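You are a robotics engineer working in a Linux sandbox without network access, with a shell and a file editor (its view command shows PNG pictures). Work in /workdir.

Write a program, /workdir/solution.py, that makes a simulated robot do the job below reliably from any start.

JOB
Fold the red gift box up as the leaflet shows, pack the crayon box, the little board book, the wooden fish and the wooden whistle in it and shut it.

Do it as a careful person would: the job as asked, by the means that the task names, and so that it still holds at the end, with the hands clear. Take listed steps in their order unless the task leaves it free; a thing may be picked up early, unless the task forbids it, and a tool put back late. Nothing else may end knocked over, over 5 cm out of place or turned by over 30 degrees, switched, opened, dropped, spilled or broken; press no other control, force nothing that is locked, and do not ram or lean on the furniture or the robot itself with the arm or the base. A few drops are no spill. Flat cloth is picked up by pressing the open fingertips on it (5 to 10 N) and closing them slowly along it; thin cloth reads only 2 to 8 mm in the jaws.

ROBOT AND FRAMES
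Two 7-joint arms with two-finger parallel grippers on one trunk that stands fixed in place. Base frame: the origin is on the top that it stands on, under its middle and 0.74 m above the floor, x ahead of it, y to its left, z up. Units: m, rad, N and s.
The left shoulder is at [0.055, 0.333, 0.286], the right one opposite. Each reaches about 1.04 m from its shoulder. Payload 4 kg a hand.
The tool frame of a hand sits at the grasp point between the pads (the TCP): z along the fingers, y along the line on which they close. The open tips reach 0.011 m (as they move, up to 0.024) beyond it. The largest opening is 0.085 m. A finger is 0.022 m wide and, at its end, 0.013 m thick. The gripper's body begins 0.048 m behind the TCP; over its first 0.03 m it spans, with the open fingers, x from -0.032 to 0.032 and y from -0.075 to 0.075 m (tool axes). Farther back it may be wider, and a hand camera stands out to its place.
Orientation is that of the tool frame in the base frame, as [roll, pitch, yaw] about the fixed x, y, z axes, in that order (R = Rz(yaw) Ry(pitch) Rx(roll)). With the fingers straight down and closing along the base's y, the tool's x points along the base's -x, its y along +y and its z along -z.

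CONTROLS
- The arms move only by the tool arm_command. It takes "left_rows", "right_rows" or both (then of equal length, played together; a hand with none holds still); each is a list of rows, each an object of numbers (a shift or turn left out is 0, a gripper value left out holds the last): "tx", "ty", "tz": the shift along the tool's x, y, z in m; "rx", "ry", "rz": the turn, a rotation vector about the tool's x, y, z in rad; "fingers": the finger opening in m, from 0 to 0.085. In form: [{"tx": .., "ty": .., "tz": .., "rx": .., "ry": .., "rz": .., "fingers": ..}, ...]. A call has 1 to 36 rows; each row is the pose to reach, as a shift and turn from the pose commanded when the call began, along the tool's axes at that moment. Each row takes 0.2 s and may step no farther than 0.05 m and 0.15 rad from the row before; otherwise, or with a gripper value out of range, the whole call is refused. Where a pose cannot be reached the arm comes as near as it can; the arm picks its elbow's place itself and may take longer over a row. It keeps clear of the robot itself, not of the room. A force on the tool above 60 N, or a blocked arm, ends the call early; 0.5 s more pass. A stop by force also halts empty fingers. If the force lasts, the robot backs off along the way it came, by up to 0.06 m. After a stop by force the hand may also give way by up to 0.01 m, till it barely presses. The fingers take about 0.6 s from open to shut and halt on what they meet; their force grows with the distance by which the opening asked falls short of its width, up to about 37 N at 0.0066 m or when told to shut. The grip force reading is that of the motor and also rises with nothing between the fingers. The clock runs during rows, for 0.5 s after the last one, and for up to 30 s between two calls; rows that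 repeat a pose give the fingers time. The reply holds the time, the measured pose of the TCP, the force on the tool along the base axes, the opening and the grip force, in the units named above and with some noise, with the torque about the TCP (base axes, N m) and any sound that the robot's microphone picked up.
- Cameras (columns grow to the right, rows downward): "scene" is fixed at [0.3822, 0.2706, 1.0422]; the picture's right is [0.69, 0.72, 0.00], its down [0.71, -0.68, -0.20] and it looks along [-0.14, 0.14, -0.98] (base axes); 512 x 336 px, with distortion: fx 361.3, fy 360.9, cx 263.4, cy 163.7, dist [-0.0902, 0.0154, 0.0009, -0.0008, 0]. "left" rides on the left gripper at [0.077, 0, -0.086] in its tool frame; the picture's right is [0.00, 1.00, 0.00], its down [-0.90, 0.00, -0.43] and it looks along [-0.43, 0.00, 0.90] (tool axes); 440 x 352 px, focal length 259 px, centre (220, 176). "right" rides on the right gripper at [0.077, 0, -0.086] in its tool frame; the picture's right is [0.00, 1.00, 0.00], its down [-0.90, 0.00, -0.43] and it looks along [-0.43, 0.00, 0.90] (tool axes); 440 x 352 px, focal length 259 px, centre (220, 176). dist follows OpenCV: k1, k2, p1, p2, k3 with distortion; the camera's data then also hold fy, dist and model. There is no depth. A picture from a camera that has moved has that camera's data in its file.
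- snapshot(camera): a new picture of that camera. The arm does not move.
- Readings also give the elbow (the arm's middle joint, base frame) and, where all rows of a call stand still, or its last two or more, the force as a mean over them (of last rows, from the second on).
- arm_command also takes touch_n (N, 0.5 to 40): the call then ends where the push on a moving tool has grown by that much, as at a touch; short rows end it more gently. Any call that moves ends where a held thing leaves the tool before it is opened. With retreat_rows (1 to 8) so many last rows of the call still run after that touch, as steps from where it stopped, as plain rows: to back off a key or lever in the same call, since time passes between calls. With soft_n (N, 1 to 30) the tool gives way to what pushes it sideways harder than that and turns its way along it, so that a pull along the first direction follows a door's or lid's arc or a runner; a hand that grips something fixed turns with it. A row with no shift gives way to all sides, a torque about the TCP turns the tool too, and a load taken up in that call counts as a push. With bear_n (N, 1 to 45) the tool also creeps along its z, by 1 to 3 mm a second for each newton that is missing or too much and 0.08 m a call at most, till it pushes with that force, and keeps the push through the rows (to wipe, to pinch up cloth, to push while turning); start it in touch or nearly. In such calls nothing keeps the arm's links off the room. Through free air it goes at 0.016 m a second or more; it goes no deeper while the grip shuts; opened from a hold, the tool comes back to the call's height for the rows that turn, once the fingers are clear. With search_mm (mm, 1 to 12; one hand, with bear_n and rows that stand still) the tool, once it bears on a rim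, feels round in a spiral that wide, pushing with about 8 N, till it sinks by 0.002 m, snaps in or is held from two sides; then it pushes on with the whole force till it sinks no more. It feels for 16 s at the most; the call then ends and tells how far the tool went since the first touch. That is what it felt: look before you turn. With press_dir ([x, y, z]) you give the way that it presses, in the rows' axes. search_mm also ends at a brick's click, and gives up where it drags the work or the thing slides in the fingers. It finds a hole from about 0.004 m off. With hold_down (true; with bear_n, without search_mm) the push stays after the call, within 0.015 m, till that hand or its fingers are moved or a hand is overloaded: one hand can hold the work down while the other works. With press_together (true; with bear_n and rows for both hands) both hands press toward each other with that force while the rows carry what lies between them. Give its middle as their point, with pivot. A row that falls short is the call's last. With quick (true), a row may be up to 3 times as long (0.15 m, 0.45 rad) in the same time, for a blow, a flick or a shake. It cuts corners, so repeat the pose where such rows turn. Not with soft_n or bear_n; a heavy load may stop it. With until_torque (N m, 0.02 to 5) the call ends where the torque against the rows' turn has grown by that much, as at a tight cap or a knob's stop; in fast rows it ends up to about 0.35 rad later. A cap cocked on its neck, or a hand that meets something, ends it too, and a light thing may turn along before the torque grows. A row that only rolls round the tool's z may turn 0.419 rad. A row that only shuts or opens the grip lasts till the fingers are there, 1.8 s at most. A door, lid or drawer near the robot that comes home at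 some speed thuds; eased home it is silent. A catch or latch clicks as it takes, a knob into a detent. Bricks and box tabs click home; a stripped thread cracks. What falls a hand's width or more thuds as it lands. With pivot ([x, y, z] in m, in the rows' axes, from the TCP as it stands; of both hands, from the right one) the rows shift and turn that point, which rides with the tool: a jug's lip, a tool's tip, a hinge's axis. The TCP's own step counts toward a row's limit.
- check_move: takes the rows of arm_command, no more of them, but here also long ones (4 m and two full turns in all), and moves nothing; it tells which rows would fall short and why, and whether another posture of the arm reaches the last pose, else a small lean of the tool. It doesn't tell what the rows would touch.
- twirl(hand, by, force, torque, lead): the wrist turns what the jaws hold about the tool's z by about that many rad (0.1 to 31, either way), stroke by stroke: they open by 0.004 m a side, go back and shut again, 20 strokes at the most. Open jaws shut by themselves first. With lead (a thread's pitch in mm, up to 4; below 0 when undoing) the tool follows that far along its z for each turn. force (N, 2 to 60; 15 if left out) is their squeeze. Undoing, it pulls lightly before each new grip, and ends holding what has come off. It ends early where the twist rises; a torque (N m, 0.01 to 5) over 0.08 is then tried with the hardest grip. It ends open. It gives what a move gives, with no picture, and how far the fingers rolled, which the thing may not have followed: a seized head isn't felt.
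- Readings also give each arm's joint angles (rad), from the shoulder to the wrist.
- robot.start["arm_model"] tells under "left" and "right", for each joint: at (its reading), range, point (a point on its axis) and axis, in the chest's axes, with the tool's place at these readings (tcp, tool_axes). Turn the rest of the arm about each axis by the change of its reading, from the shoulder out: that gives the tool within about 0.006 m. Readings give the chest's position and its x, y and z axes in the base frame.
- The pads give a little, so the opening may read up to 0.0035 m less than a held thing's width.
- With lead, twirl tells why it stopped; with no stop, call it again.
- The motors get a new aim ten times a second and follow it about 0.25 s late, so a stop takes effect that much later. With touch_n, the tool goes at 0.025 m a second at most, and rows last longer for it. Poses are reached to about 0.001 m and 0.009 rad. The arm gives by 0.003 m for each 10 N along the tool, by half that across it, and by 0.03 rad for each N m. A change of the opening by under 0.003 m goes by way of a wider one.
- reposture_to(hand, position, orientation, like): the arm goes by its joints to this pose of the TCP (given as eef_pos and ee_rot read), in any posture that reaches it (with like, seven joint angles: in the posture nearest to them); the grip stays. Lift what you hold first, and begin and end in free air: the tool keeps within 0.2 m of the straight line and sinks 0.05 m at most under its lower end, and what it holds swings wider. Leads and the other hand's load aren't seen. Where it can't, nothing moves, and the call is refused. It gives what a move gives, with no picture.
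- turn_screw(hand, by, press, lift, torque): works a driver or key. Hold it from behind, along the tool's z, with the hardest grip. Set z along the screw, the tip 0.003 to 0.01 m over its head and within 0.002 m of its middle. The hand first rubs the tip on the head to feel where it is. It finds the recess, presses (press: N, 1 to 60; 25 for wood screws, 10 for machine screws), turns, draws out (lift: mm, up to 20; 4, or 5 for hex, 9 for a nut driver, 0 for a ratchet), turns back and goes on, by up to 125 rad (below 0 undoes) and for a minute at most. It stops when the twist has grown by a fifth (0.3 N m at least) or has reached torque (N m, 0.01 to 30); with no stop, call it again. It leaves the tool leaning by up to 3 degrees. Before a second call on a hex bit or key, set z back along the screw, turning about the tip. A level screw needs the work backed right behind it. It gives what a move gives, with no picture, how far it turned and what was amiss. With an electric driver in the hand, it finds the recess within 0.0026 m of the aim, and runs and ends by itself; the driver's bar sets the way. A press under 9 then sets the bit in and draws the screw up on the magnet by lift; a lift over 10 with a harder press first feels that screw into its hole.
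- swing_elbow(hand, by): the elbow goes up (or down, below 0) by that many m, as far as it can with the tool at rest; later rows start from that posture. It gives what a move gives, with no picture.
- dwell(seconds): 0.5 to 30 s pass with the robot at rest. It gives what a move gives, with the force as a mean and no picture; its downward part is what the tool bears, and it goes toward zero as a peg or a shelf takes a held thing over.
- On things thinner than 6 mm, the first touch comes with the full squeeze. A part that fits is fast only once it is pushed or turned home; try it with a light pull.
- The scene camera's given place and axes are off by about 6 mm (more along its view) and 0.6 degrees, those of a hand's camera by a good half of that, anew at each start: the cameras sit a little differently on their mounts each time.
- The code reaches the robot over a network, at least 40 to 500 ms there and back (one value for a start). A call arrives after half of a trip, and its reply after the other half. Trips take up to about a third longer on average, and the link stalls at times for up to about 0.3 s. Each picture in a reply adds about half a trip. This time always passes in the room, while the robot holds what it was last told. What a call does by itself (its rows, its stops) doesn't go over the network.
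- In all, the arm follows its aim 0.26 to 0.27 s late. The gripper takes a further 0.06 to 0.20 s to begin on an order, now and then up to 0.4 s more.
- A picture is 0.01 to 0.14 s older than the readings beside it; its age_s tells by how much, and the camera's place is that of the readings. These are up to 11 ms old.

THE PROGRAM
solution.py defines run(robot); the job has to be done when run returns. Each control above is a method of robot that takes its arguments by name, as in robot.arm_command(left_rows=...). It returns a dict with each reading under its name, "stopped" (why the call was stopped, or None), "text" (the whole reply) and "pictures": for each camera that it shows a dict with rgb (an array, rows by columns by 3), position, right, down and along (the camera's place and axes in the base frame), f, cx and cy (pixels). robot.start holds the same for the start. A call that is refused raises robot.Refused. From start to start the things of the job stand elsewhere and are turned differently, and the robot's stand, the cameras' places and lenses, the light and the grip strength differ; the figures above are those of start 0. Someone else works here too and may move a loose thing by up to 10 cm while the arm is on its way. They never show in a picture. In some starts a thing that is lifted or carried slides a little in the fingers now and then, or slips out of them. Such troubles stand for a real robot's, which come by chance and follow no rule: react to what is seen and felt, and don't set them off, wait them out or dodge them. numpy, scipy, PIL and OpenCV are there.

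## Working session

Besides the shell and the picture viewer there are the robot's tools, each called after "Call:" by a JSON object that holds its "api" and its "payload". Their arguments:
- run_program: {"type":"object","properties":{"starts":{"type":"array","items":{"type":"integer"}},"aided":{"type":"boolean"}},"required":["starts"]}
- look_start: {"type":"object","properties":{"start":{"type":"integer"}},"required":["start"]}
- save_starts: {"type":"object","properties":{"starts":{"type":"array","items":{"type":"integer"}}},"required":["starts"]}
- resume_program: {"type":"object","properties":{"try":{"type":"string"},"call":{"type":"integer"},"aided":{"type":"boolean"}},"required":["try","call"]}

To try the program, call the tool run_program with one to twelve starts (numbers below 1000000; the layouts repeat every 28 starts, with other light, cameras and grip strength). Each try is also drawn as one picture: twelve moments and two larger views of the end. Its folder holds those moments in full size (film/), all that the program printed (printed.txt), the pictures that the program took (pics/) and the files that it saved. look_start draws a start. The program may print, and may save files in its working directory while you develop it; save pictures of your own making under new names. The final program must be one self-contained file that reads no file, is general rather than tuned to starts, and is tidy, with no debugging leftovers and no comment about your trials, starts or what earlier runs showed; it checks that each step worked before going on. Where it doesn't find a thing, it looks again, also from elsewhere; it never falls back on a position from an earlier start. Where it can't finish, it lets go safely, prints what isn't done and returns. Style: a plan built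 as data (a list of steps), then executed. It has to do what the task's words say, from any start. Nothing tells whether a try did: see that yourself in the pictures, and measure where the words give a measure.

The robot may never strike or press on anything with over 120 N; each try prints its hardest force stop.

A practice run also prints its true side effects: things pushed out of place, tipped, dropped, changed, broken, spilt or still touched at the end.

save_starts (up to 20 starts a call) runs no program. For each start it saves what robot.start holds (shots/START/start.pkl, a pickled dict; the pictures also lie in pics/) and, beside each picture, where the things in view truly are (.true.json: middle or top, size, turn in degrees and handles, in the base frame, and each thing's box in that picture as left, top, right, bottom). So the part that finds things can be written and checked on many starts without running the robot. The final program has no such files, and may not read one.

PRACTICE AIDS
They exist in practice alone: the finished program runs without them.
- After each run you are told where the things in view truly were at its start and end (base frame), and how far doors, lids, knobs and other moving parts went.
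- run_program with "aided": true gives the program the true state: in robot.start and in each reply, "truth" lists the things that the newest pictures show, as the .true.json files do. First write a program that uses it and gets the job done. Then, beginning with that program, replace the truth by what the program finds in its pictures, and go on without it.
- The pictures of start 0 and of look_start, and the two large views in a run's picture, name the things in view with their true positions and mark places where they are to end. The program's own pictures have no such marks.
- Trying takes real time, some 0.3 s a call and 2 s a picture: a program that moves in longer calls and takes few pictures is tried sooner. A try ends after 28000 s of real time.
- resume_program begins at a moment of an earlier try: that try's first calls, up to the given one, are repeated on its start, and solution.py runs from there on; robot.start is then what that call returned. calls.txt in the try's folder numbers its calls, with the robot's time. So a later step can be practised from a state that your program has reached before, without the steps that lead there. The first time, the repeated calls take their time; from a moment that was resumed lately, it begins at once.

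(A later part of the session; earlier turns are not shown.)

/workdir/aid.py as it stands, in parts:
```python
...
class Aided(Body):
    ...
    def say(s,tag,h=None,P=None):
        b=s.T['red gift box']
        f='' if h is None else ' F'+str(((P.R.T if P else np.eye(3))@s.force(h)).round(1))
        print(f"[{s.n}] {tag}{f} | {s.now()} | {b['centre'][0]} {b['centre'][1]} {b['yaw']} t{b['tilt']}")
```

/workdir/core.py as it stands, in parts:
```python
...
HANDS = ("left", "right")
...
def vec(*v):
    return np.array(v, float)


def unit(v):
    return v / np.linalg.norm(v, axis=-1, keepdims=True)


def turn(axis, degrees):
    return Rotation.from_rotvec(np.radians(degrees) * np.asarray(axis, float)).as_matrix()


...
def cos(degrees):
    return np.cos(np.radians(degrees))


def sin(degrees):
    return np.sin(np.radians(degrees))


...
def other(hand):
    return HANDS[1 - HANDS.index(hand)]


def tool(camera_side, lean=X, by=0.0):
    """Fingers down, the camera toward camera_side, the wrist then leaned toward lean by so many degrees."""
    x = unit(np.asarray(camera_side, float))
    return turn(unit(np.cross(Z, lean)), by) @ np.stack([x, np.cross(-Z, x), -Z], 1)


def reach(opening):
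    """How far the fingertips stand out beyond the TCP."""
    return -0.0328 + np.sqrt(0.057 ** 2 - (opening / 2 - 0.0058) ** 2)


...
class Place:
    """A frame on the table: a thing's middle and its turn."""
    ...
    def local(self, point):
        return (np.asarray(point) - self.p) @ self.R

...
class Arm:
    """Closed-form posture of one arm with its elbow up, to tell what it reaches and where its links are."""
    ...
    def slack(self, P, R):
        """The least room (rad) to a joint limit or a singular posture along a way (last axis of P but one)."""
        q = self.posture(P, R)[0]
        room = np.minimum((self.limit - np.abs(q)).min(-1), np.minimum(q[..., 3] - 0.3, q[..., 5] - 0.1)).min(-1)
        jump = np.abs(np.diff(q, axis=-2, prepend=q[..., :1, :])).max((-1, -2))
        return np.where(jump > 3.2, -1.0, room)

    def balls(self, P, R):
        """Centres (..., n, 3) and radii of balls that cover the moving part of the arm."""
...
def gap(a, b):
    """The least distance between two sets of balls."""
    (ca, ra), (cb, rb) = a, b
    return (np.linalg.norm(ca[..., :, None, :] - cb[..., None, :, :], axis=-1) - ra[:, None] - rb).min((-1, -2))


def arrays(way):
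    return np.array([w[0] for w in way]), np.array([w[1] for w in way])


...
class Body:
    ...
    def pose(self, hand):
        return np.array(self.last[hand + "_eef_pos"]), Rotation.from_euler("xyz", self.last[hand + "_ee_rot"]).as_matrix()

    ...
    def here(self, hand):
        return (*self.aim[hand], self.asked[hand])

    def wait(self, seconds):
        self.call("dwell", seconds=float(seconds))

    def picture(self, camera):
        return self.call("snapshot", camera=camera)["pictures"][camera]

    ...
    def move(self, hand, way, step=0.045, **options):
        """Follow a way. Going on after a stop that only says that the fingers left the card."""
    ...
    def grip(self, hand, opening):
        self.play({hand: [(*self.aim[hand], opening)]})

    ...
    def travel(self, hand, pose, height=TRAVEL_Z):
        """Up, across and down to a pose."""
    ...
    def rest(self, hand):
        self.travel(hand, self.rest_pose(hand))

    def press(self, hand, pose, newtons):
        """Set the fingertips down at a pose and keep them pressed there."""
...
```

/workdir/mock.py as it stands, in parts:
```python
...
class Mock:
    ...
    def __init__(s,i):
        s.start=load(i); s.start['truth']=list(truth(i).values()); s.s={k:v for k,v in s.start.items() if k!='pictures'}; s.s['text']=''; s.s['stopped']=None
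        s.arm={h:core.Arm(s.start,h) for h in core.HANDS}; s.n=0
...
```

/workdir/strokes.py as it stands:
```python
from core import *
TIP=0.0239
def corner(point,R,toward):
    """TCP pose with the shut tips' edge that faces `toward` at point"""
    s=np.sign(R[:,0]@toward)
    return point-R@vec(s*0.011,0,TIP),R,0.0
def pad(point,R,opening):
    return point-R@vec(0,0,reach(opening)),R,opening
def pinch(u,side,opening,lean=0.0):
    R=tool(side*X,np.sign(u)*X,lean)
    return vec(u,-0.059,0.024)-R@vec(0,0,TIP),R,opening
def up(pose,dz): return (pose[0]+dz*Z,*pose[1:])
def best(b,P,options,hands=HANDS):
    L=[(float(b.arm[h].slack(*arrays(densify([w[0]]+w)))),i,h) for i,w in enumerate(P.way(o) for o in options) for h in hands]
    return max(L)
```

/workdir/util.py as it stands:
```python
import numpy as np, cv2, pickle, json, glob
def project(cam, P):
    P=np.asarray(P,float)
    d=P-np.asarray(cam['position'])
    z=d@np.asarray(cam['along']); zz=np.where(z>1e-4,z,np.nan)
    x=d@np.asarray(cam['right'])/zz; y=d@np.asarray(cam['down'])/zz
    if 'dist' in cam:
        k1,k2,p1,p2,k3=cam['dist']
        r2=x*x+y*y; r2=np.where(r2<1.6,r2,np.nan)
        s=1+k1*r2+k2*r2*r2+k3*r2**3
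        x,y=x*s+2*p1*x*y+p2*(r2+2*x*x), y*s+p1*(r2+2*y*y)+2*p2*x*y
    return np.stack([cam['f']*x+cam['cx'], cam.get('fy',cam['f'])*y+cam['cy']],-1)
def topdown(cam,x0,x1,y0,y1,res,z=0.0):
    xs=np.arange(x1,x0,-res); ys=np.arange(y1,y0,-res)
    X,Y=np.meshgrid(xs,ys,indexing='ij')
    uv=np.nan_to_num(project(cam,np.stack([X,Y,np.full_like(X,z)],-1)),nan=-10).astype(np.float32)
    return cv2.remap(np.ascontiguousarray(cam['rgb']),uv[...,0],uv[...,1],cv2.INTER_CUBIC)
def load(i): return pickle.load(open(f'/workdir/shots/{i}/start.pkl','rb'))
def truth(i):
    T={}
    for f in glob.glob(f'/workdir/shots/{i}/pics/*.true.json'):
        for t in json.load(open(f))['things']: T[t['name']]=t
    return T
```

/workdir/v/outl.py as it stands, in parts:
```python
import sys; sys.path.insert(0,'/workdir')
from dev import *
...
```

```bash
cd /workdir
cat > card.py <<'EOF'
from core import *
def _card():
    """name: (parent, a point on the crease, the way the panel runs from it, outline), flat, in mm"""
    def across(u0,v0,v1): return [(-u0,v0),(u0,v0),(u0,v1),(-u0,v1)]
    C={'base':(None,(0,0),Y,across(98.2,-59,59)),
       'front':('base',(0,-59),-Y,across(95,-119,-59)),
       'back':('base',(0,59),Y,across(95,59,118)),
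       'lid':('back',(0,118),Y,across(87,118,232)),
       'tuck':('lid',(0,232),Y,[(-82,232),(82,232),(82,263),(76,279),(60,285),(-60,285),(-76,279),(-82,263)])}
    for s in (1,-1):
        m=lambda pts,t=1:[(s*a,t*b) for a,b in pts]
        ear=[(95,62),(149,62),(149,101),(125,116),(95,116)]
        C['front ear',s]=('front',(s*95,0),s*X,m(ear,-1)); C['back ear',s]=('back',(s*95,0),s*X,m(ear))
        C['wing',s]=('lid',(s*87,0),s*X,m([(87,120),(112,131),(129,150),(137,170),(137,210),(87,228)]))
        C['outer',s]=('base',(s*98.2,0),s*X,m([(98.2,-60.5),(157.2,-60.5),(157.2,60.5),(98.2,60.5)]))
        C['top',s]=(('outer',s),(s*157.2,0),s*X,m([(157.2,-56),(164.2,-56),(164.2,56),(157.2,56)]))
        C['inner',s]=(('top',s),(s*164.2,0),s*X,m([(164.2,-56),(222,-53),(222,53),(164.2,56)]))
    return {k:(p,vec(*h,1.5)/1000,d,np.array(o,float)/1000) for k,(p,h,d,o) in C.items()}
CARD=_card()
def folded(angles):
    out={}
    for k,(parent,h,d,o) in CARD.items():
        if parent is None: out[k]=(np.eye(3),np.zeros(3)); continue
        R,t=out[parent]; Q=turn(np.cross(d,Z),angles.get(k,0))
        out[k]=(R@Q,R@(h-Q@h)+t)
    return out
def cloud(o):
    r=reach(o); pts=[]
    def slab(h0,h1,x0,x1,ya0,ya1,yb0,yb1,n=4):
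        for t in np.linspace(0,1,max(2,int((h1-h0)/n)+1)):
            lo,hi=ya0+(ya1-ya0)*t,yb0+(yb1-yb0)*t
            for x in np.linspace(x0,x1,max(2,int((x1-x0)/n)+1)):
                for y in np.linspace(lo,hi,max(2,int((hi-lo)/n)+1)):
                    pts.append((x,y,r*1000-(h0+(h1-h0)*t))); pts.append((x,-y,r*1000-(h0+(h1-h0)*t)))
    w=o*500; hc=r*1000+37
    slab(0,7,-11,11,w,w,w+6.25,w+6.25,2); n=len(pts)
    slab(7,42,-13,13,w,w,w+13,min(w+31,75))
    slab(42,max(hc,43),-19.5,19.5,w,w*.6,min(w+31,75),75)
    slab(hc,hc+11,-19.5,19.5,w*.6,w*.3,75,75)
    slab(hc+11,hc+70,-32,32,0,0,75,70,6)
    slab(hc+45,hc+90,-56,-30,0,0,20,20,6); slab(hc+48,hc+150,30,95,0,0,45,45,8)
    slab(hc+70,hc+260,-45,45,0,0,45,45,10)
    return np.array(pts)/1000,n
_c={}
def dists(pose,angles):
    p,R,o=pose
    if o not in _c: _c[o]=cloud(o)
    pts,n=_c[o]; W=pts@R.T+p; out={'table':W[:,2].min()*1000}
    for k,(Q,t) in folded(angles).items():
        L=(W-t)@Q; poly=CARD[k][3]; e=np.roll(poly,-1,0)-poly; nr=unit(np.stack([e[:,1],-e[:,0]],1))
        nr*=np.sign(((poly-poly.mean(0))*nr).sum(1))[:,None]
        d2=(L[:,:2]@nr.T-(poly*nr).sum(1)).max(1); dz=np.abs(L[:,2]-0.0015)-0.0015
        d=np.where((d2>0)&(dz>0),np.hypot(d2,dz),np.maximum(d2,dz))
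        out[k]=d.min()*1000
        if d[n:].min()<d[:n].min()-0.0003 and d.min()<0.003: out[k]=(d.min()*1000,'body')
    return out
def report(tag,pose,angles,lim=8):
    D=dists(pose,angles); f=lambda v:v[0] if isinstance(v,tuple) else v
    print(tag,' '.join(f"{k if isinstance(k,str) else k[0]+'+-'[k[1]<0]}:{f(v):.0f}{'b'*isinstance(v,tuple)}" for k,v in D.items() if f(v)<lim))
def between(a,b):
    from scipy.spatial import cKDTree
    W=[]
    for p,R,o in (a,b):
        if o not in _c: _c[o]=cloud(o)
        W.append(_c[o][0]@R.T+p)
    return cKDTree(W[0]).query(W[1])[0].min()*1000
EOF
cat >> strokes.py <<'EOF'
BLOCK=np.array([[x,y,0] for x in (-.011,.011) for y in (-.00625,.00625)])
def against(point,push,R,wide=0.00625):
    """shut fingertips, their middle level with point, touching the plane through point that faces -push"""
    stand=((BLOCK*vec(1,wide/0.00625,1))@R.T@push).max()
    return point-push*stand-R@vec(0,0,TIP),R,0.0
def swing(hinge,out,fold,r,a):
    """a point on the back of a panel turned by a from `out` toward `fold`, and the way it is pushed"""
    n=fold*cos(a)-out*sin(a)
    return hinge+r*(out*cos(a)+fold*sin(a))-0.0015*n,n
def back_ear(s,a,r=0.04,z=0.034):
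    p,n=swing(vec(s*.095,.059,z),s*X,-Y,r,a)
    az=np.interp(a,[0,60,160],[0,-20,-65]); d=vec(s*cos(az),sin(az),0)
    return against(p,n,tool(d,d,np.interp(a,[0,60,100,160],[35,42,42,25])))
def front_ear(s,a,r=0.036,z=0.042):
    p,n=swing(vec(s*.095,-.059,z),s*X,Y,r,a)
    return against(p,n,tool(-Y),0.014)
def wing(s,a,r=0.03,z=0.09):
    p,n=swing(vec(s*.087,.057,z),s*X,-Y,r,a)
    az=np.interp(a,[0,60,160],[60,0,-65]); d=vec(s*cos(az),sin(az),0)
    return against(p,n,tool(d,d,np.interp(a,[0,60,100,160],[40,42,42,30])))
EOF
cat > /tmp/t.py <<'EOF'
import sys; sys.path.insert(0,'/workdir')
from card import *; from strokes import *
A={'front':88,'back':86,'lid':4}
H=pinch(-0.06,-1,0.0,15)
for a in (-30,0,20,45,70,90,110,135,155):
    w=back_ear(1,a); report(f'be {a} {between(w,H):.0f}',w,{**A,('back ear',1):max(a,-10)})
A['back ear',1]=85
for a in (-30,0,20,45,70,90,110,135,155):
    w=front_ear(1,a); report(f'fe {a} {between(w,H):.0f}',w,{**A,('front ear',1):max(a,-10)})
report('H',H,{**A,('back ear',-1):85,('front ear',-1):85})
A={'front':90,'back':90,'lid':4}
for s in (1,-1):
    for k in ('back ear','front ear','outer','top','inner'): A[k,s]=90
for a in (-20,0,20,45,70,90,110,135,155):
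    w=wing(1,a); report(f'w {a} {between(w,H):.0f}',w,{**A,('wing',1):max(a,0)})
EOF
python /tmp/t.py
```

```text
be -30 183 back ear+:-1b wing+:2b
be 0 188 back ear+:-1
be 20 182 back ear+:-1
be 45 169 back ear+:-1
be 70 148 back ear+:-1
be 90 123 front ear+:4 back ear+:-1b
be 110 95 front:4 front ear+:7 back ear+:1
be 135 62 back ear+:2 wing+:6
be 155 46 back ear+:2 wing+:-1b
fe -30 77 
fe 0 91 front ear+:-1
fe 20 95 front ear+:-1b
fe 45 94 front ear+:-1b
fe 70 85 front ear+:-0b
fe 90 71 front ear+:-1b
fe 110 60 front ear+:-1b
fe 135 44 front ear+:-0b
fe 155 30 front ear+:0b
H front:-1 front ear-:4
w -20 158 
w 0 160 wing+:0b
w 20 162 wing+:0
w 45 158 wing+:0b
w 70 148 wing+:0
w 90 132 wing+:-0
w 110 101 wing+:-0
w 135 64 wing+:-0
w 155 47 lid:8 wing+:-0
```

```bash
cd /workdir; sed -i 's/az=np.interp(a,\[0,60,160\],\[0,-20,-65\])/az=np.interp(a,[-35,0,60,160],[20,0,-20,-80])/' strokes.py
cat > solution.py <<'EOF'
import sys; sys.path.insert(0,'/workdir')
from aid import *
from strokes import *
def go(b,P,way,hands=HANDS,tag=''):
    sl,i,h=best(b,P,[way],hands); print(tag,h,'slack %.2f'%sl); return h
def run(robot):
    b=Aided(robot)
    P=Place(0.2695,-0.1392,-90)
    H,L='left','right'; sd=-1
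    hold=[pad(vec(sd*0.195,0.0,0.003+0.011*sin(10)),tool(c*X,sd*X,10),0.06) for c in (1,-1)]
    sl,i,_=best(b,P,[[w] for w in hold],[H]); print('hold',sl,i)
    hp=P.way([hold[i]])[0]
    b.travel(H,up(hp,0.02)); b.press(H,hp,30); b.say('held',H,P)
    def at(s,z,lean=0,u=sd*0.05): return corner(vec(u,0.059+s,z),tool(Y,Y,lean),-Y)
    r=0.226
    b.travel(L,P.way([at(r+0.008,0.015)])[0])
    st=b.move(L,P.way([at(r+0.008,-0.008)]),step=0.004,touch_n=3)
    z0=b.pose(L)[0][2]-TIP+0.0003
    b.move(L,P.way([at(q*cos(k),z0*cos(k)+q*sin(k),np.interp(k,[0,40,70],[0,10,35])) for k,q in ((k,r-np.interp(k,[0,20,70],[0.003,0.005,0.005])) for k in range(0,71,5))]),step=0.02); b.say(70,L,P)
    b.move(L,P.way([at(0.2*cos(a),0.2*sin(a),np.interp(a,[70,120],[35,10])) for a in range(70,121,10)])); b.say(120,L,P)
    def arc(r,a): return at(r*cos(a)+0.0015*sin(a),0.0015+r*sin(a)-0.0015*cos(a),10,0)
    b.move(L,P.way([arc(0.1,116),arc(0.048,116)])); b.say('slid',L,P)
    b.move(L,P.way([arc(0.048,a) for a in (126,136,144,150)])); b.say('over',L,P)
    b.wait(25); b.say('held',L,P)
    b.move(L,P.way([arc(0.048,a) for a in (140,125,110)]+[at(0.03,0.05,25,0),at(0.08,0.08,25,0)])); b.say('free',L,P)
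    b.rest(L); b.move(H,[up(b.here(H),0.02)]); b.rest(H); b.picture('scene'); b.say('rest')
    for s in (1,-1):
        L='right' if s>0 else 'left'; H=other(L)
        hp=P.way([pinch(-s*0.06,-s,0.03,15)])[0]; print('pinch',b.arm[H].slack(*arrays([hp])))
        b.travel(H,hp); b.grip(H,0.0)
        for name,ear in (('back',back_ear),('front',front_ear)):
            way=[ear(s,a) for a in range(-35,156,10)]
            go(b,P,way,[L],name)
            b.travel(L,P.way([(way[0][0]+vec(s*0.03,0,0.01),*way[0][1:])])[0])
            b.move(L,P.way(way)); b.say(name,L,P); b.wait(10)
            b.move(L,P.way(way[:10:-1]+[(way[11][0]+vec(s*0.03,0,0.02),*way[11][1:])])); b.say('free',L,P)
        b.rest(L); b.grip(H,0.03); b.rest(H); b.picture('scene'); b.say('rest')
EOF
python mock.py 24
```

```text
hold 0.049661057117830254 1
   !! call 1 left slack 0.04 gap 0.096 q [ 0.8   0.53 -0.    2.32 -0.64  0.2  -1.75]
   !! call 2 left slack 0.06 gap 0.143 q [ 0.8   0.58 -0.    2.33 -0.87  0.16 -1.52]
   !! call 3 left slack 0.05 gap 0.147 q [ 0.8   0.6  -0.    2.34 -0.98  0.15 -1.41]
   !! call 4 left slack 0.05 gap 0.149 q [ 0.8   0.6  -0.    2.34 -0.98  0.15 -1.41]
   !! call 15 left slack 0.05 gap 0.380 q [ 0.8   0.53 -0.    2.33 -0.67  0.2  -1.73]
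pinch 0.09401264505776064
back right slack -1.00
   !! call 21 right slack -1.00 gap 0.035 q [ 0.77  0.63  0.    2.88  2.82  0.81 -0.27]
   !! call 23 right slack -1.00 gap 0.035 q [-0.88  0.7   0.    2.68 -1.48  0.68  0.37]
front right slack -0.26
   !! call 24 right slack -0.15 gap 0.144 q [ 0.05 -0.39  0.    2.22 -0.17  1.21  1.78]
   !! call 25 right slack -0.29 gap 0.096 q [0.39 0.21 0.   2.82 0.   0.12 2.75]
   !! call 26 right slack -0.29 gap 0.025 q [ 0.59  0.35  0.    2.55 -0.    0.24  2.55]
   !! call 28 right slack -0.10 gap 0.025 q [ 0.21  0.22  0.    2.62 -0.    0.29  2.93]
   !! call 29 right slack -0.09 gap 0.103 q [-0.56  0.03  0.    1.78 -0.    1.32  0.56]
pinch -0.2515514532555656
   !! call 33 right slack -0.25 gap 0.462 q [ 0.29  0.49  0.    2.78 -2.24  0.32  0.4 ]
   !! call 34 right slack -0.25 gap 0.509 q [ 0.29  0.49  0.    2.78 -2.24  0.32  0.4 ]
back left slack -1.00
   !! call 36 left slack -1.00 gap 0.035 q [ 1.32  0.65 -0.    2.07  1.15  0.45  0.99]
   !! call 38 left slack -1.00 gap 0.035 q [ 0.8   0.73 -0.    2.74 -2.94  1.06  0.1 ]
front left slack 0.41
   !! call 39 left slack -0.21 gap 0.152 q [ 1.12  0.02 -0.    1.92  0.01  1.01  0.65]
   !! call 45 right slack -0.25 gap 0.509 q [ 0.29  0.49  0.    2.78 -2.24  0.32  0.4 ]
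   !! call 46 right slack -0.25 gap 0.462 q [-0.56  0.03  0.    1.78 -0.    1.32  0.56]

calls 47
```

```bash
cd /workdir; cat > /tmp/t.py <<'EOF'
import sys; sys.path.insert(0,'/workdir')
import card
from card import *; from strokes import *
pts,n=cloud(0.0); keep=np.r_[np.arange(0,n,3),np.arange(n,len(pts),7)]; card._c[0.0]=(pts[keep],len(range(0,n,3)))
def score(w,A,key):
    f=lambda v:v[0] if isinstance(v,tuple) else v
    m=99
    for db in (-3,3):
        D=dists(w,{**A,'lid':A['lid']+db})
        m=min(m,min(f(v) for k,v in D.items() if k!=key))
    return m,f(D[key])
def scan(key,hinge,r,A,angles):
  for a in angles:
    p,nn=swing(hinge,X,-Y,r,a); out=[]
    for c in range(-100,101,20):
        got=None
        for lam in (0,10,15,20,25,30,35,40):
            for d in ((0,) if lam==0 else range(-100,101,20)):
                if abs(d-c)>61 and lam: continue
                w=against(p,nn,tool(vec(cos(c),sin(c),0),vec(cos(d),sin(d),0),lam))
                m,own=score(w,{**A,key:max(a,-10)},key)
                if m>6 and own>-6: got=(lam,d); break
            if got: break
        if got: out.append(f'{c}:{got[0]}@{got[1]}')
    print(a,' '.join(out),flush=True)
scan(('back ear',1),vec(.095,.059,.034),0.044,{'front':88,'back':87,'lid':4},(-35,0,30,60,90,120,155))
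A={'front':90,'back':90,'lid':4}
for s in (1,-1):
    for k in ('back ear','front ear','outer','top','inner'): A[k,s]=90
scan(('wing',1),vec(.087,.057,.095),0.034,A,(-20,0,30,60,90,120,150))
EOF
time python /tmp/t.py
```

```text
-35 0:35@0 20:30@20 40:20@60 60:20@60 80:20@60 100:20@80
0 -80:40@-80 -60:35@-60 -40:35@-60 -20:30@-20 0:30@0 20:30@20 40:30@0 60:30@20 80:30@40 100:35@60
30 -100:30@-100 -80:30@-100 -60:30@-100 -40:25@-80 -20:30@-60 0:30@-20 20:30@0 40:35@20 60:40@60
60 -100:20@-100 -80:20@-100 -60:20@-100 -40:20@-60 -20:30@-40 0:35@-20 20:40@0
90 -100:15@-100 -80:15@-100 -60:15@-80 -40:25@-40 -20:35@-20
120 -100:15@-100 -80:15@-100 -60:20@-100 -40:40@-20
155 -100:20@-100 -80:20@-100 -60:30@-80
-20 -80:40@-20 -60:35@0 -40:30@-20 -20:20@-40 0:10@20 20:10@40 40:10@20 60:10@0 80:10@40 100:20@80
0 -100:40@-40 -80:35@-20 -60:30@0 -40:20@-60 -20:15@-40 0:10@0 20:10@0 40:10@0 60:10@0 80:15@60 100:30@60
30 -100:35@-40 -80:30@-80 -60:20@-80 -40:10@-20 -20:10@0 0:10@0 20:15@-40 40:10@0 60:20@40 80:30@40 100:40@40
60 -100:30@-100 -80:15@-80 -60:15@-40 -40:15@-40 -20:15@-60 0:15@-60 20:15@-40 40:20@20 60:35@0 80:40@20
90 -100:25@-100 -80:15@-40 -60:20@-80 -40:20@-60 -20:20@-80 0:20@-40 20:25@0 40:40@-20
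120 -100:25@-100 -80:20@-60 -60:25@-100 -40:25@-80 -20:30@-60 0:35@-20
150 -100:30@-100 -80:30@-100 -60:30@-100 -40:35@-60
real	1m34.669s
user	1m33.477s
sys	0m0.212s
```

```bash
cd /workdir; python - <<'EOF'
s=open('strokes.py').read()
s=s[:s.index('def back_ear')]+'''def bearing(s,az): return vec(s*cos(az),sin(az),0)
def back_ear(s,a):
    p,n=swing(vec(s*.095,.059,0.034),s*X,-Y,np.interp(a,[0,60],[0.046,0.04]),a)
    c,lam,d=(np.interp(a,[-35,0,30,60,90,120,155],t) for t in ([10,-20,-40,-60,-80,-90,-90],[33,32,30,24,19,19,22],[10,-20,-55,-80,-90,-90,-90]))
    return against(p,n,tool(bearing(s,c),bearing(s,d),lam))
def front_ear(s,a,side=1):
    p,n=swing(vec(s*.095,-.059,0.042),s*X,Y,0.036,a)
    return against(p,n,tool(-Y),0.014)
def wing(s,a):
    p,n=swing(vec(s*.087,.057,0.095),s*X,-Y,0.034,a)
    c,lam,d=(np.interp(a,[-20,0,30,60,90,120,150],t) for t in ([0,0,-20,-40,-65,-80,-90],[15,15,15,17,21,25,30],[10,0,-10,-40,-60,-80,-95]))
    return against(p,n,tool(bearing(s,c),bearing(s,d),lam))
def shift(pose,d): return (pose[0]+d,*pose[1:])
def spun(way):
    return [(p,R*vec(-1,-1,1),o) for p,R,o in way]
def world(Q,way):
    p,R=arrays(way); c,s=cos(Q[:,2]),sin(Q[:,2]); T=np.zeros((len(Q),3,3)); T[:,0,0]=T[:,1,1]=c; T[:,0,1]=-s; T[:,1,0]=s; T[:,2,2]=1
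    return p@np.swapaxes(T,1,2)+np.c_[Q[:,:2],0*c][:,None],T[:,None]@R
def rate(arms,Q,holds,strokes):
    """best score per box pose, and the choice (holder, hold, variants)"""
    def alone(h,way):
        P,R=world(Q,way); c,r=arms[h].balls(P,R); o=arms[other(h)].shoulder
        post=np.minimum((np.linalg.norm(c[...,:2],axis=-1)-r-0.05).min((1,2)),(np.linalg.norm(c[...,:2]-o[:2],axis=-1)-r-0.07).min((1,2)))
        return np.minimum(arms[h].slack(P,R),post*8),(c,r)
    S=[];C=[]
    for H in HANDS:
        W=[[alone(other(H),w) for w in ways] for ways in strokes]
        for i,hold in enumerate(holds):
            sc,hb=alone(H,[hold]); pick=[]
            for ways in W:
                t=[]
                for s,(c,r) in ways:
                    ok=(np.minimum(s,sc)>0); g=np.full(len(Q),-1.0)
                    if ok.any(): g[ok]=gap((c[ok],r),(hb[0][ok],hb[1])).min(-1)*8+0.1
                    t.append(np.minimum(s,g))
                sc=np.minimum(sc,np.max(t,0)); pick.append(np.argmax(t,0))
            S.append(sc); C.append((H,i,np.array(pick).T))
    k=np.argmax(S,0)
    return np.max(S,0),lambda n:(C[k[n]][0],C[k[n]][1],C[k[n]][2][n])
def show(arms,holds,strokes,xs=(0.32,0.27,0.22),ys=np.arange(0.2,-0.21,-0.1),yaws=np.arange(-180,180,15)):
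    Q=np.array([(x,y,a) for x in xs for y in ys for a in yaws]); S,_=rate(arms,Q,holds,strokes); S=S.reshape(len(xs),len(ys),-1)
    for i,x in enumerate(xs): print(x,'|'.join(''.join('.' if v<0.08 else str(min(9,int(v*20))) for v in row) for row in S[i]))
def ears(s):
    holds=[pinch(-s*u,c,0.0,l) for u,l in ((0.06,10),(0.07,0)) for c in (-s,)]
    return holds,[[[back_ear(s,a) for a in range(-35,156,19)]],[[front_ear(s,a) for a in range(-35,156,19)]]]
'''
open('strokes.py','w').write(s)
EOF
cat > /tmp/t.py <<'EOF'
import sys; sys.path.insert(0,'/workdir')
from card import *; from strokes import *; from util import load
st=load(24); arms={h:Arm(st,h) for h in HANDS}
A={'front':88,'back':86,'lid':4}
H=pinch(-0.06,-1,0.0,10)
for a in (-35,0,20,45,70,90,110,135,155):
    w=back_ear(1,a); report(f'be {a} {between(w,H):.0f}',w,{**A,('back ear',1):max(a,-20)})
h,s=ears(1)
print('y=.2 ... -.2; yaw -180..165 step 15')
show(arms,h,s); show(arms,h,s[:1]); show(arms,h,s[1:])
EOF
time python /tmp/t.py
```

```text
be -35 183 back ear+:-0b wing+:7
be 0 155 back ear+:-1
be 20 129 back ear+:-1
be 45 96 back ear+:-1
be 70 70 back ear+:-1
be 90 58 back ear+:-1b
be 110 45 back ear+:-1b
be 135 28 back ear+:-1b
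be 155 17 back ear+:1b
y=.2 ... -.2; yaw -180..165 step 15
0.32 ............4444.3......|...........444433.......|...........4322.2.......|..........24.1.22.......|..........2.....23......
0.27 ...........12444........|..........124432........|...........4422.........|...........2....2.......|........................
0.22 ............222.........|.............232........|............2222........|........................|........................
0.32 ............5555.3......|...........555433.......|...........4334.3.......|..........24.1.34.......|..........2.....23......
0.27 ...........14555........|..........125543........|...........4434.........|...........2....2.......|........................
0.22 ............24442.......|.............243........|............2222........|........................|........................
0.32 ...12.....244444.431....|244432..1.4444433443..22|44443222..34442.23444334|42.......344444223444444|3........243222223444444
0.27 ..........222444.1......|..........224432.32.....|2.........34443.22432.34|2.........22232.22344444|..........2...1...244443
0.22 ............222.........|...........2.232........|............2222.221....|............22....2244..|....................23..
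real	0m4.277s
user	0m3.757s
sys	0m0.554s
```

```bash
cd /workdir; cat > /tmp/t.py <<'EOF'
import sys; sys.path.insert(0,'/workdir')
from card import *; from strokes import *; from util import load
st=load(24); arms={h:Arm(st,h) for h in HANDS}
def back_ear(s,a):
    p,n=swing(vec(s*.095,.059,0.03),s*X,-Y,np.interp(a,[0,60],[0.049,0.04]),a)
    c,lam,d=(np.interp(a,[-25,0,30,60,90,120,155],t) for t in ([-30,-30,-40,-60,-80,-90,-90],[40,35,30,24,19,19,22],[-30,-35,-55,-80,-90,-90,-90]))
    return against(p,n,tool(bearing(s,c),bearing(s,d),lam))
A={'front':88,'back':86,'lid':4}
for a in (-25,-10,0,20,45,70):
    w=back_ear(1,a); report(f'be {a}',w,{**A,('back ear',1):max(a,-10)},14)
h,s=ears(1); s[0]=[[back_ear(1,a) for a in range(-25,156,18)]]
print('y=.2 ... -.2; yaw -180..165 step 15')
show(arms,h,s)
show(arms,[pinch(-0.06,c,0.0,l) for c in (1,-1) for l in (0,10,20)],s)
show(arms,[pinch(-0.06,c,0.0,l) for c in (1,-1) for l in (0,10,20)],[[[wing(1,a) for a in range(-20,151,17)]]])
EOF
time python /tmp/t.py
```

```text
be -25 back ear+:-1b wing+:7
be -10 back ear+:-1 wing+:14
be 0 back ear+:-1
be 20 back ear+:-1
be 45 front:9 front ear+:12 back ear+:-1
be 70 back ear+:-1
y=.2 ... -.2; yaw -180..165 step 15
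0.32 ............4444.43.....|...........44443343.....|...........3422.232.....|..........2421.2233.....|..........1.....23421...
0.27 ............2444.1......|..........124432.3......|...........4442.22......|...........22...22......|..................2.....
0.22 ............222.........|.............232........|............2222........|........................|........................
0.32 ............4544.43.....|...........44443343.....|...........345..132.....|..........242....33.....|..........1......3521...
0.27 ............2444.1......|..........124432.3......|...........444...2......|...........12...........|..................2.....
0.22 ..............2.........|..............32........|........................|........................|........................
0.32 ...........44544.1......|..2........244433.......|1.........14432.22......|...........332.2234.....|...........21222335.....
0.27 ............2444........|...........24432........|..........13442.2.......|............22..222.....|..............1...2.....
0.22 .............232........|............2231........|............2222........|.............22...1.....|........................
real	0m4.870s
user	0m4.229s
sys	0m0.618s
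```

```bash
cd /workdir; python - <<'EOF'
s=open('strokes.py').read()
s=s.replace("vec(s*.095,.059,0.034),s*X,-Y,np.interp(a,[0,60],[0.046,0.04])","vec(s*.095,.059,0.03),s*X,-Y,np.interp(a,[0,60],[0.049,0.04])")
s=s.replace("[-35,0,30,60,90,120,155],t) for t in ([10,-20,-40,-60,-80,-90,-90],[33,32,30,24,19,19,22],[10,-20,-55,-80,-90,-90,-90])","[-25,0,30,60,90,120,155],t) for t in ([-25,-30,-40,-60,-80,-90,-90],[40,35,30,24,19,19,22],[-25,-35,-55,-80,-90,-90,-90])")
s=s[:s.index('def ears')]+'''def wall_holds(s): return [pinch(-s*0.06,c,0.03,l) for c in (1,-1) for l in (0,10)]
def ears(s):
    return wall_holds(s),[[[back_ear(s,a) for a in np.linspace(-25,155,13)]],[[front_ear(s,a) for a in np.linspace(-35,155,13)]]]
def relocate(b,P,Q):
    n=2+int(abs(Q[2]-P.yaw)/15); T=np.linspace([P.x,P.y,P.yaw],Q,n); path=[Place(*q) for q in T]
    opts=[(float(b.arm[h].slack(*arrays([q.way([pinch(u,s,0)])[0] for q in path]))),h,u,s) for h in HANDS for u in (-.035,.035) for s in (1,-1)]
    sl,h,u,s=max(opts)
    if sl<0.1:
        M=T[n//2]; P=relocate(b,P,M); return relocate(b,P,(Q[0],Q[1],Q[2]-M[2]+P.yaw))
    b.travel(h,P.way([pinch(u,s,0.035)])[0]); b.grip(h,0.0)
    b.move(h,[up(q.way([pinch(u,s,0)])[0],0.0003) for q in path],step=0.02)
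    b.grip(h,0.03); b.move(h,[up(b.here(h),0.08)]); b.rest(h)
    return path[-1]
def choose(b,P,stage,tag):
    S,c=rate(b.arm,np.array([[P.x,P.y,P.yaw]]),*stage); H,i,pick=c(0); print(tag,'score %.2f'%S[0],H,i,pick)
    return H,other(H),P.way([stage[0][i]])[0],[P.way(w[k]) for w,k in zip(stage[1],pick)]
'''
open('strokes.py','w').write(s)
s=open('solution.py').read()
s=s[:s.index("    for s in (1,-1):")]+'''    for s,Q in ((1,(0.31,-0.16,90)),(-1,(0.31,-0.16,150))):
        P=relocate(b,P,Q)
        H,L,hp,ways=choose(b,P,ears(s),'ears')
        b.travel(H,hp); b.grip(H,0.0)
        for way in ways:
            b.travel(L,shift(way[0],P.R@vec(s*0.03,0,0.01)))
            b.move(L,way); b.say('over',L,P); b.wait(10)
            b.move(L,way[:6:-1]+[shift(way[7],P.R@vec(s*0.03,0,0.02))]); b.say('free',L,P)
        b.rest(L); b.grip(H,0.03); b.rest(H); b.picture('scene'); b.say('rest')
'''
s=s.replace("sd*X,10),0.06)","sd*X,15),0.06)").replace("0.011*sin(10)","0.011*sin(15)").replace("sd*0.195","sd*0.185")
open('solution.py','w').write(s)
EOF
python mock.py 24
```

```text
hold 0.08963322346340039 1
   !! call 1 left slack 0.04 gap 0.098 q [ 0.76  0.53 -0.    2.37 -1.28  0.2  -1.08]
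ears score 0.17 right 3 [0 0]
ears score 0.21 left 1 [0 0]
   !! call 47 right slack 0.07 gap 0.174 q [-0.02  0.97 -0.    1.43 -0.05  1.45 -0.05]

calls 59
```

Call:
{"api": "resume_program", "payload": {"try": "023_start24", "call": 35, "aided": true}}

```text
start 24: the program ran to its end; ended at 346 s after 64 calls; force stops 0; side effects: none; picture: runs/024_start24/film.png
truly, at the start (base frame, m): red gift box middle [0.237, -0.106, 0.002], turned 101.0 degrees; crayon box middle [0.267, 0.136, 0.009], turned -35.0 degrees; red gift box inside top [0.234, -0.107, 0.003], turned 101.0 degrees; little board book middle [0.087, 0.101, 0.009], turned -121.0 degrees; wooden fish middle [0.274, 0.302, 0.009], turned 110.0 degrees; wooden whistle middle [-0.005, 0.179, 0.009], turned -171.0 degrees; red gift box front wall middle [0.324, -0.089, 0.002], turned to 0.0 degrees (shut 90.0, open 0.0); red gift box left front ear middle [0.347, -0.207, 0.002], turned to -0.0 degrees (shut 90.0, open 0.0); red gift box right front ear middle [0.299, 0.03, 0.002], turned to -0.0 degrees (shut 90.0, open 0.0); red gift box left outer wall middle [0.263, -0.231, 0.002], turned to -0.0 degrees (shut 90.0, open 0.0); red gift box left wall top middle [0.269, -0.264, 0.002], turned to 0.0 degrees (shut 90.0, open 0.0); red gift box right outer wall middle [0.212, 0.02, 0.002], turned to -0.0 degrees (shut 90.0, open 0.0); red gift box left inner wall middle [0.276, -0.295, 0.002], turned to 0.0 degrees (shut 90.0, open 0.0); red gift box right wall top middle [0.206, 0.052, 0.002], turned to -0.0 degrees (shut 90.0, open 0.0); red gift box back wall middle [0.151, -0.123, 0.002], turned to -0.0 degrees (shut 90.0, open 0.0); red gift box right inner wall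 middle [0.199, 0.083, 0.002], turned to 0.0 degrees (shut 90.0, open 0.0)
truly, at the end (base frame, m): red gift box middle [0.309, -0.158, 0.002], turned 150.0 degrees; crayon box middle [0.267, 0.136, 0.009], turned -35.0 degrees; red gift box inside top [0.307, -0.161, 0.003], turned 150.0 degrees; little board book middle [0.087, 0.101, 0.009], turned -121.0 degrees; wooden fish middle [0.274, 0.302, 0.009], turned 110.0 degrees; wooden whistle middle [-0.005, 0.179, 0.009], turned -171.0 degrees; red gift box tuck flap middle [0.267, -0.232, 0.199], turned to 0.7 degrees (shut 90.0, open 0.0); red gift box left lid wing middle [0.365, -0.279, 0.117], turned to 0.1 degrees (shut 90.0, open 0.0); red gift box lid middle [0.271, -0.225, 0.116], turned to 7.2 degrees (shut 90.0, open 0.0); red gift box left back ear middle [0.373, -0.24, 0.035], turned to 86.6 degrees (shut 90.0, open 0.0); red gift box back wall middle [0.276, -0.215, 0.03], turned to 77.4 degrees (shut 90.0, open 0.0); red gift box right lid wing middle [0.176, -0.171, 0.117], turned to 0.3 degrees (shut 90.0, open 0.0); red gift box left inner wall middle [0.477, -0.254, 0.002], turned to 0.5 degrees (shut 90.0, open 0.0); red gift box left wall top middle [0.449, -0.238, 0.002], turned to -0.6 degrees (shut 90.0, open 0.0); red gift box left outer wall middle [0.42, -0.222, 0.002], turned to 0.4 degrees (shut 90.0, open 0.0); red gift box left front ear middle [0.409, -0.176, 0.031], turned to 88.3 degrees (shut 90.0, open 0.0)
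truly, parts that move: red gift box front wall turns from 90 (shut) to 0 (open) degrees: 0 at the start, 0 to 90.3 on the way, 86.7 at the end; red gift box left front ear turns from 90 (shut) to 0 (open) degrees: -0 at the start, -10 to 148 on the way, 88.3 at the end; red gift box right front ear turns from 90 (shut) to 0 (open) degrees: -0 at the start, -10 to 153.7 on the way, 91.2 at the end; red gift box left outer wall turns from 90 (shut) to 0 (open) degrees: -0 at the start, -0.7 to 0.6 on the way, 0.4 at the end; red gift box left wall top turns from 90 (shut) to 0 (open) degrees: 0 at the start, -0.7 to 0 on the way, -0.6 at the end; red gift box right outer wall turns from 90 (shut) to 0 (open) degrees: -0 at the start, -0.1 to 0.4 on the way, 0.1 at the end; red gift box left inner wall turns from 90 (shut) to 0 (open) degrees: 0 at the start, 0 to 0.9 on the way, 0.5 at the end; red gift box right wall top turns from 90 (shut) to 0 (open) degrees: -0 at the start, -0 to 0.4 on the way, 0.3 at the end
hold 0.08963911050027382 1
[4] held F[-3.5 -1.2 28. ] | lfe=-10 fw=86 rfe=-10 | 0.27 -0.139 -90.0 t0
[8] 70 F[ 0.1  0.8 -0.7] | liw=1 low=-1 tf=5 lfe=-10 l=22 fw=86 | 0.269 -0.139 -90.0 t0
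[9] 120 F[0.2 0.2 0.8] | liw=1 lwt=-1 tf=3 lfe=-10 l=18 fw=86 | 0.269 -0.139 -90.0 t0
[10] slid F[1.5 2.  2.9] | liw=1 lwt=-1 bw=113 l=8 lfe=-10 fw=86 | 0.269 -0.139 -90.0 t0
[11] over F[ 2.2  7.4 13.9] | liw=1 bw=140 lwt=-1 l=8 lbe=-4 lfe=-10 fw=86 rbe=-4 | 0.269 -0.139 -90.0 t0
[12] held F[0.8 5.  7.3] | liw=1 bw=145 lwt=-1 l=8 lbe=-21 lfe=-10 fw=86 rbe=-21 | 0.269 -0.139 -90.0 t0
[13] free F[0.6 0.4 0.1] | liw=1 lwt=-1 lfe=-10 lbe=-9 l=8 bw=87 tf=1 | 0.269 -0.139 -90.0 t0
[18] rest | rbe=-9 tf=1 rfe=-10 l=8 | 0.269 -0.139 -90.0 t0
ears score 0.17 right 3 [0 0]
[30] over F[ 0.7 -0.1  0. ] | rbe=149 lfe=-10 fw=90 bw=81 l=7 rfe=-10 | 0.309 -0.159 90.0 t0
[32] free F[ 0.8 -0.2  0.7] | lfe=-10 rbe=89 fw=90 rfe=-10 lwt=-1 | 0.31 -0.159 90.0 t0
[34] over F[ 0.2  1.3 -0.3] | rfe=154 lfe=-10 fw=90 rbe=89 bw=79 lwt=-1 | 0.31 -0.159 90.0 t0
[36] free F[ 0.4 -0.4 -0.8] | lfe=-10 fw=90 rfe=91 rbe=88 lwt=-1 | 0.31 -0.159 90.0 t0
[40] rest | lwt=-1 lfe=-10 tf=1 lbe=-9 l=7 | 0.31 -0.159 90.0 t0
ears score 0.21 left 1 [0 0]
[52] over F[ 0.2 -0.1  0.8] | lbe=146 rfe=91 fw=90 bw=81 lfe=-10 rbe=88 l=7 | 0.308 -0.158 150.0 t0
[54] free F[-0.5 -0.2  0.1] | rfe=91 fw=90 lbe=87 lwt=-1 lfe=-10 rbe=88 | 0.308 -0.158 150.0 t0
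[56] over F[-0.3  1.3  0.1] | lfe=148 rfe=91 fw=90 lbe=87 rbe=88 lwt=-1 bw=77 | 0.309 -0.158 150.0 t0
[58] free F[-0.4  0.7 -0.6] | rfe=91 fw=90 lfe=88 lwt=-1 lbe=87 rbe=88 | 0.308 -0.158 150.0 t0
[64] rest | tf=1 l=7 lbe=87 bw=77 lwt=-1 lfe=88 | 0.309 -0.158 150.0 t0
```

```bash
cd /workdir
cat >> strokes.py <<'EOF'
def side_at(s,c,out,z,lean=0): return corner(vec(s*(0.0982+out),0,z),tool(c*s*X,s*X,lean),-s*X)
def side_lift(s,c,r=0.124,z0=0.0003):
    return [side_at(s,c,q*cos(k),z0*cos(k)+q*sin(k),np.interp(k,[0,40,70],[0,8,30])) for k,q in ((k,r-np.interp(k,[0,20,70],[0.003,0.004,0.004])) for k in range(0,71,10))]
def side_over(s,c,a,r=0.042):
    """a: the inner wall's direction, 90 = straight up"""
    p,n=swing(vec(s*0.095,0,0.06),s*X,Z,r,a)
    return against(p,n,tool(c*s*X,s*X,np.interp(a,[90,150],[22,0])))
def side_up(s,c):
    return [side_at(s,c,0.102*cos(k),0.102*sin(k),30) for k in (70,80)]+[side_over(s,c,a) for a in range(95,201,15)]
def side(s):
    return wall_holds(s),[[side_lift(s,c)+side_up(s,c) for c in (1,-1)]]
EOF
cat > solution.py <<'EOF'
import sys; sys.path.insert(0,'/workdir')
from aid import *
from strokes import *
def run(robot):
    b=Aided(robot); P=Place(0.3087,-0.158,150); s=-1
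    S,c=rate(b.arm,np.array([[P.x,P.y,P.yaw]]),*side(s)); H,i,pick=c(0); L=other(H); c=(1,-1)[pick[0]]; print(S,H,i,c)
    b.travel(H,P.way([wall_holds(s)[i]])[0]); b.grip(H,0.0); b.move(H,[up(b.here(H),-0.002)]); b.say('pinch',H,P)
    b.travel(L,P.way([side_at(s,c,0.134,0.015)])[0])
    st=b.move(L,P.way([side_at(s,c,0.134,-0.008)]),step=0.004,touch_n=3); z0=b.pose(L)[0][2]-TIP+0.0003
    b.move(L,P.way([side_at(s,c,0.114,z0)]),step=0.002,touch_n=2); r=abs(P.local(b.pose(L)[0])[0])-0.0982-0.011; b.say('edge %.4f %.4f'%(r,z0),L,P)
    b.picture('scene')
    for k,w in enumerate(side_lift(s,c,r,z0)+side_up(s,c)):
        b.move(L,P.way([w]),step=0.02)
        if k%2==1 or k>10: b.say(k,L,P)
    b.wait(5)
    b.move(L,P.way([side_over(s,c,a) for a in (185,170,155,140)])); b.move(L,[up(b.here(L),0.06)]); b.picture('scene'); b.say('free',L,P)
EOF
python mock.py 24; tail -1 runs/024_start24/calls.txt
```

```text
   !! call 1 left slack 0.04 gap 0.009 q [0.67 0.3  0.   1.57 0.02 1.17 0.47]
   !! call 2 left slack 0.31 gap -0.031 q [ 1.13  0.65 -0.    1.95  0.25  0.41  2.31]

calls 31
99 345.5 s snapshot
```

```bash
cd /workdir; python - <<'EOF'
s=open('mock.py').read()
s=s.replace("s.start=load(i); ","s.start=load(abs(i))\n        if i<0:\n            for h,y in (('left',.5),('right',-.5)): s.start[h+'_eef_pos']=[.33,y,.32]; s.start[h+'_ee_rot']=[np.pi,0,0]\n        i=abs(i); ")
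open('mock.py','w').write(s)
EOF
python mock.py -24
```

```text
calls 30
```

Call:
{"api": "resume_program", "payload": {"try": "024_start24", "call": 99, "aided": true}}

```text
start 24: the program ran to its end; ended at 390 s after 31 calls; force stops 0; side effects: gift box front is still touched; picture: runs/025_start24/film.png
truly, at the start (base frame, m): red gift box middle [0.237, -0.106, 0.002], turned 101.0 degrees; crayon box middle [0.267, 0.136, 0.009], turned -35.0 degrees; red gift box inside top [0.234, -0.107, 0.003], turned 101.0 degrees; little board book middle [0.087, 0.101, 0.009], turned -121.0 degrees; wooden fish middle [0.274, 0.302, 0.009], turned 110.0 degrees; wooden whistle middle [-0.005, 0.179, 0.009], turned -171.0 degrees; red gift box front wall middle [0.324, -0.089, 0.002], turned to 0.0 degrees (shut 90.0, open 0.0); red gift box left front ear middle [0.347, -0.207, 0.002], turned to -0.0 degrees (shut 90.0, open 0.0); red gift box right front ear middle [0.299, 0.03, 0.002], turned to -0.0 degrees (shut 90.0, open 0.0); red gift box left outer wall middle [0.263, -0.231, 0.002], turned to -0.0 degrees (shut 90.0, open 0.0); red gift box left wall top middle [0.269, -0.264, 0.002], turned to 0.0 degrees (shut 90.0, open 0.0); red gift box right outer wall middle [0.212, 0.02, 0.002], turned to -0.0 degrees (shut 90.0, open 0.0); red gift box left inner wall middle [0.276, -0.295, 0.002], turned to 0.0 degrees (shut 90.0, open 0.0); red gift box right wall top middle [0.206, 0.052, 0.002], turned to -0.0 degrees (shut 90.0, open 0.0); red gift box back wall middle [0.151, -0.123, 0.002], turned to -0.0 degrees (shut 90.0, open 0.0); red gift box right inner wall middle [0.199, 0.083, 0.002], turned to 0.0 degrees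 (shut 90.0, open 0.0)
truly, at the end (base frame, m): red gift box middle [0.31, -0.159, 0.002], turned 150.0 degrees; crayon box middle [0.267, 0.136, 0.009], turned -35.0 degrees; red gift box inside top [0.308, -0.162, 0.003], turned 150.0 degrees; little board book middle [0.087, 0.101, 0.009], turned -121.0 degrees; wooden fish middle [0.274, 0.302, 0.009], turned 110.0 degrees; wooden whistle middle [-0.005, 0.179, 0.009], turned -171.0 degrees; red gift box right front ear middle [0.244, -0.083, 0.03], turned to 88.9 degrees (shut 90.0, open 0.0); red gift box front wall middle [0.34, -0.107, 0.031], turned to 89.8 degrees (shut 90.0, open 0.0); red gift box right outer wall middle [0.199, -0.096, 0.002], turned to 0.3 degrees (shut 90.0, open 0.0); red gift box right back ear middle [0.209, -0.146, 0.034], turned to 89.5 degrees (shut 90.0, open 0.0); red gift box left lid wing middle [0.368, -0.278, 0.118], turned to 0.1 degrees (shut 90.0, open 0.0); red gift box tuck flap middle [0.27, -0.23, 0.2], turned to 0.7 degrees (shut 90.0, open 0.0); red gift box left inner wall middle [0.419, -0.22, 0.081], turned to 27.3 degrees (shut 90.0, open 0.0); red gift box lid middle [0.273, -0.224, 0.117], turned to 6.4 degrees (shut 90.0, open 0.0); red gift box back wall middle [0.278, -0.215, 0.031], turned to 78.8 degrees (shut 90.0, open 0.0); red gift box left wall top middle [0.428, -0.226, 0.051], turned to 34.2 degrees (shut 90.0, open 0.0)
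truly, parts that move: red gift box front wall turns from 90 (shut) to 0 (open) degrees: 0 at the start, 0 to 90.2 on the way, 89.8 at the end; red gift box left front ear turns from 90 (shut) to 0 (open) degrees: -0 at the start, -10 to 148.4 on the way, 88.2 at the end; red gift box right front ear turns from 90 (shut) to 0 (open) degrees: -0 at the start, -10 to 150.5 on the way, 88.9 at the end; red gift box left outer wall turns from 90 (shut) to 0 (open) degrees: -0 at the start, -0.7 to 90.5 on the way, 69 at the end; red gift box left wall top turns from 90 (shut) to 0 (open) degrees: 0 at the start, -0.7 to 68.3 on the way, 34.2 at the end; red gift box right outer wall turns from 90 (shut) to 0 (open) degrees: -0 at the start, -0.3 to 0.6 on the way, 0.3 at the end; red gift box left inner wall turns from 90 (shut) to 0 (open) degrees: 0 at the start, 0 to 51.2 on the way, 27.3 at the end; red gift box right wall top turns from 90 (shut) to 0 (open) degrees: -0 at the start, -0 to 0.9 on the way, 0.7 at the end
[0.3119] left 1 1
[4] pinch F[ 0.1 -0.6  3.4] | rfe=89 fw=90 rbe=90 rwt=1 bw=77 lfe=88 l=6 | 0.311 -0.159 150.0 t0
[8] edge 0.1248 -0.0083 F[-0.2  0.1  0. ] | rfe=89 fw=90 rbe=90 rwt=1 lfe=88 bw=77 | 0.31 -0.159 150.0 t0
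[11] 1 F[-2.9  0.9  0. ] | liw=4 rfe=89 fw=90 lwt=5 rbe=90 low=6 rwt=1 lfe=88 lbe=86 | 0.308 -0.158 150.0 t0
[13] 3 F[-2.1 -0.1  0.5] | rfe=89 liw=11 fw=90 lwt=12 rbe=90 low=19 rwt=1 lbe=86 lfe=88 | 0.309 -0.158 150.0 t0
[15] 5 F[-1.1  0.5 -0.6] | rfe=89 liw=9 fw=90 lwt=10 rbe=90 low=41 rwt=1 lbe=86 | 0.31 -0.159 150.0 t0
[17] 7 F[-1.2 -0.6 -0.2] | rfe=89 liw=7 fw=90 lwt=8 rbe=90 low=63 lbe=86 lfe=88 | 0.31 -0.159 150.0 t0
[19] 9 F[ 0.  -0.1 -0.2] | liw=5 rfe=89 lwt=6 fw=90 low=78 lbe=86 lfe=89 rbe=90 | 0.31 -0.159 150.0 t0
[21] 11 F[-1.2 -0.6  0.3] | liw=11 rfe=89 lwt=13 fw=90 low=90 lbe=91 lfe=90 rbe=90 | 0.31 -0.159 150.0 t0
[22] 12 F[-1.6  0.7 -1.6] | liw=13 rfe=89 lwt=27 fw=90 low=90 lbe=92 lfe=90 rbe=90 | 0.309 -0.159 150.0 t0
[23] 13 F[-2.3 -0.2  0.8] | liw=13 rfe=89 lwt=42 fw=90 low=90 lbe=93 lfe=90 l=6 | 0.31 -0.159 150.0 t0
[24] 14 F[-0.6  0.5  0.7] | liw=12 rfe=89 lwt=56 fw=90 low=90 lbe=96 lfe=90 l=6 | 0.31 -0.159 150.0 t0
[25] 15 F[-0.9  0.4  1.8] | liw=16 rfe=89 lwt=67 fw=90 low=90 lbe=98 lfe=90 l=6 | 0.31 -0.159 150.0 t0
[26] 16 F[-0.4  0.1  4.7] | liw=30 rfe=89 lwt=68 fw=90 low=90 lbe=98 lfe=90 l=6 bw=78 | 0.31 -0.159 150.0 t0
[27] 17 F[-0.3  1.   3.6] | liw=51 rfe=89 lwt=63 low=90 fw=90 lbe=96 lfe=90 bw=78 l=6 | 0.31 -0.159 150.0 t0
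[31] free F[-0.4 -0.8  0.3] | rfe=89 fw=90 rbe=90 tf=1 liw=27 l=6 rwt=1 bw=79 | 0.31 -0.159 150.0 t0
```

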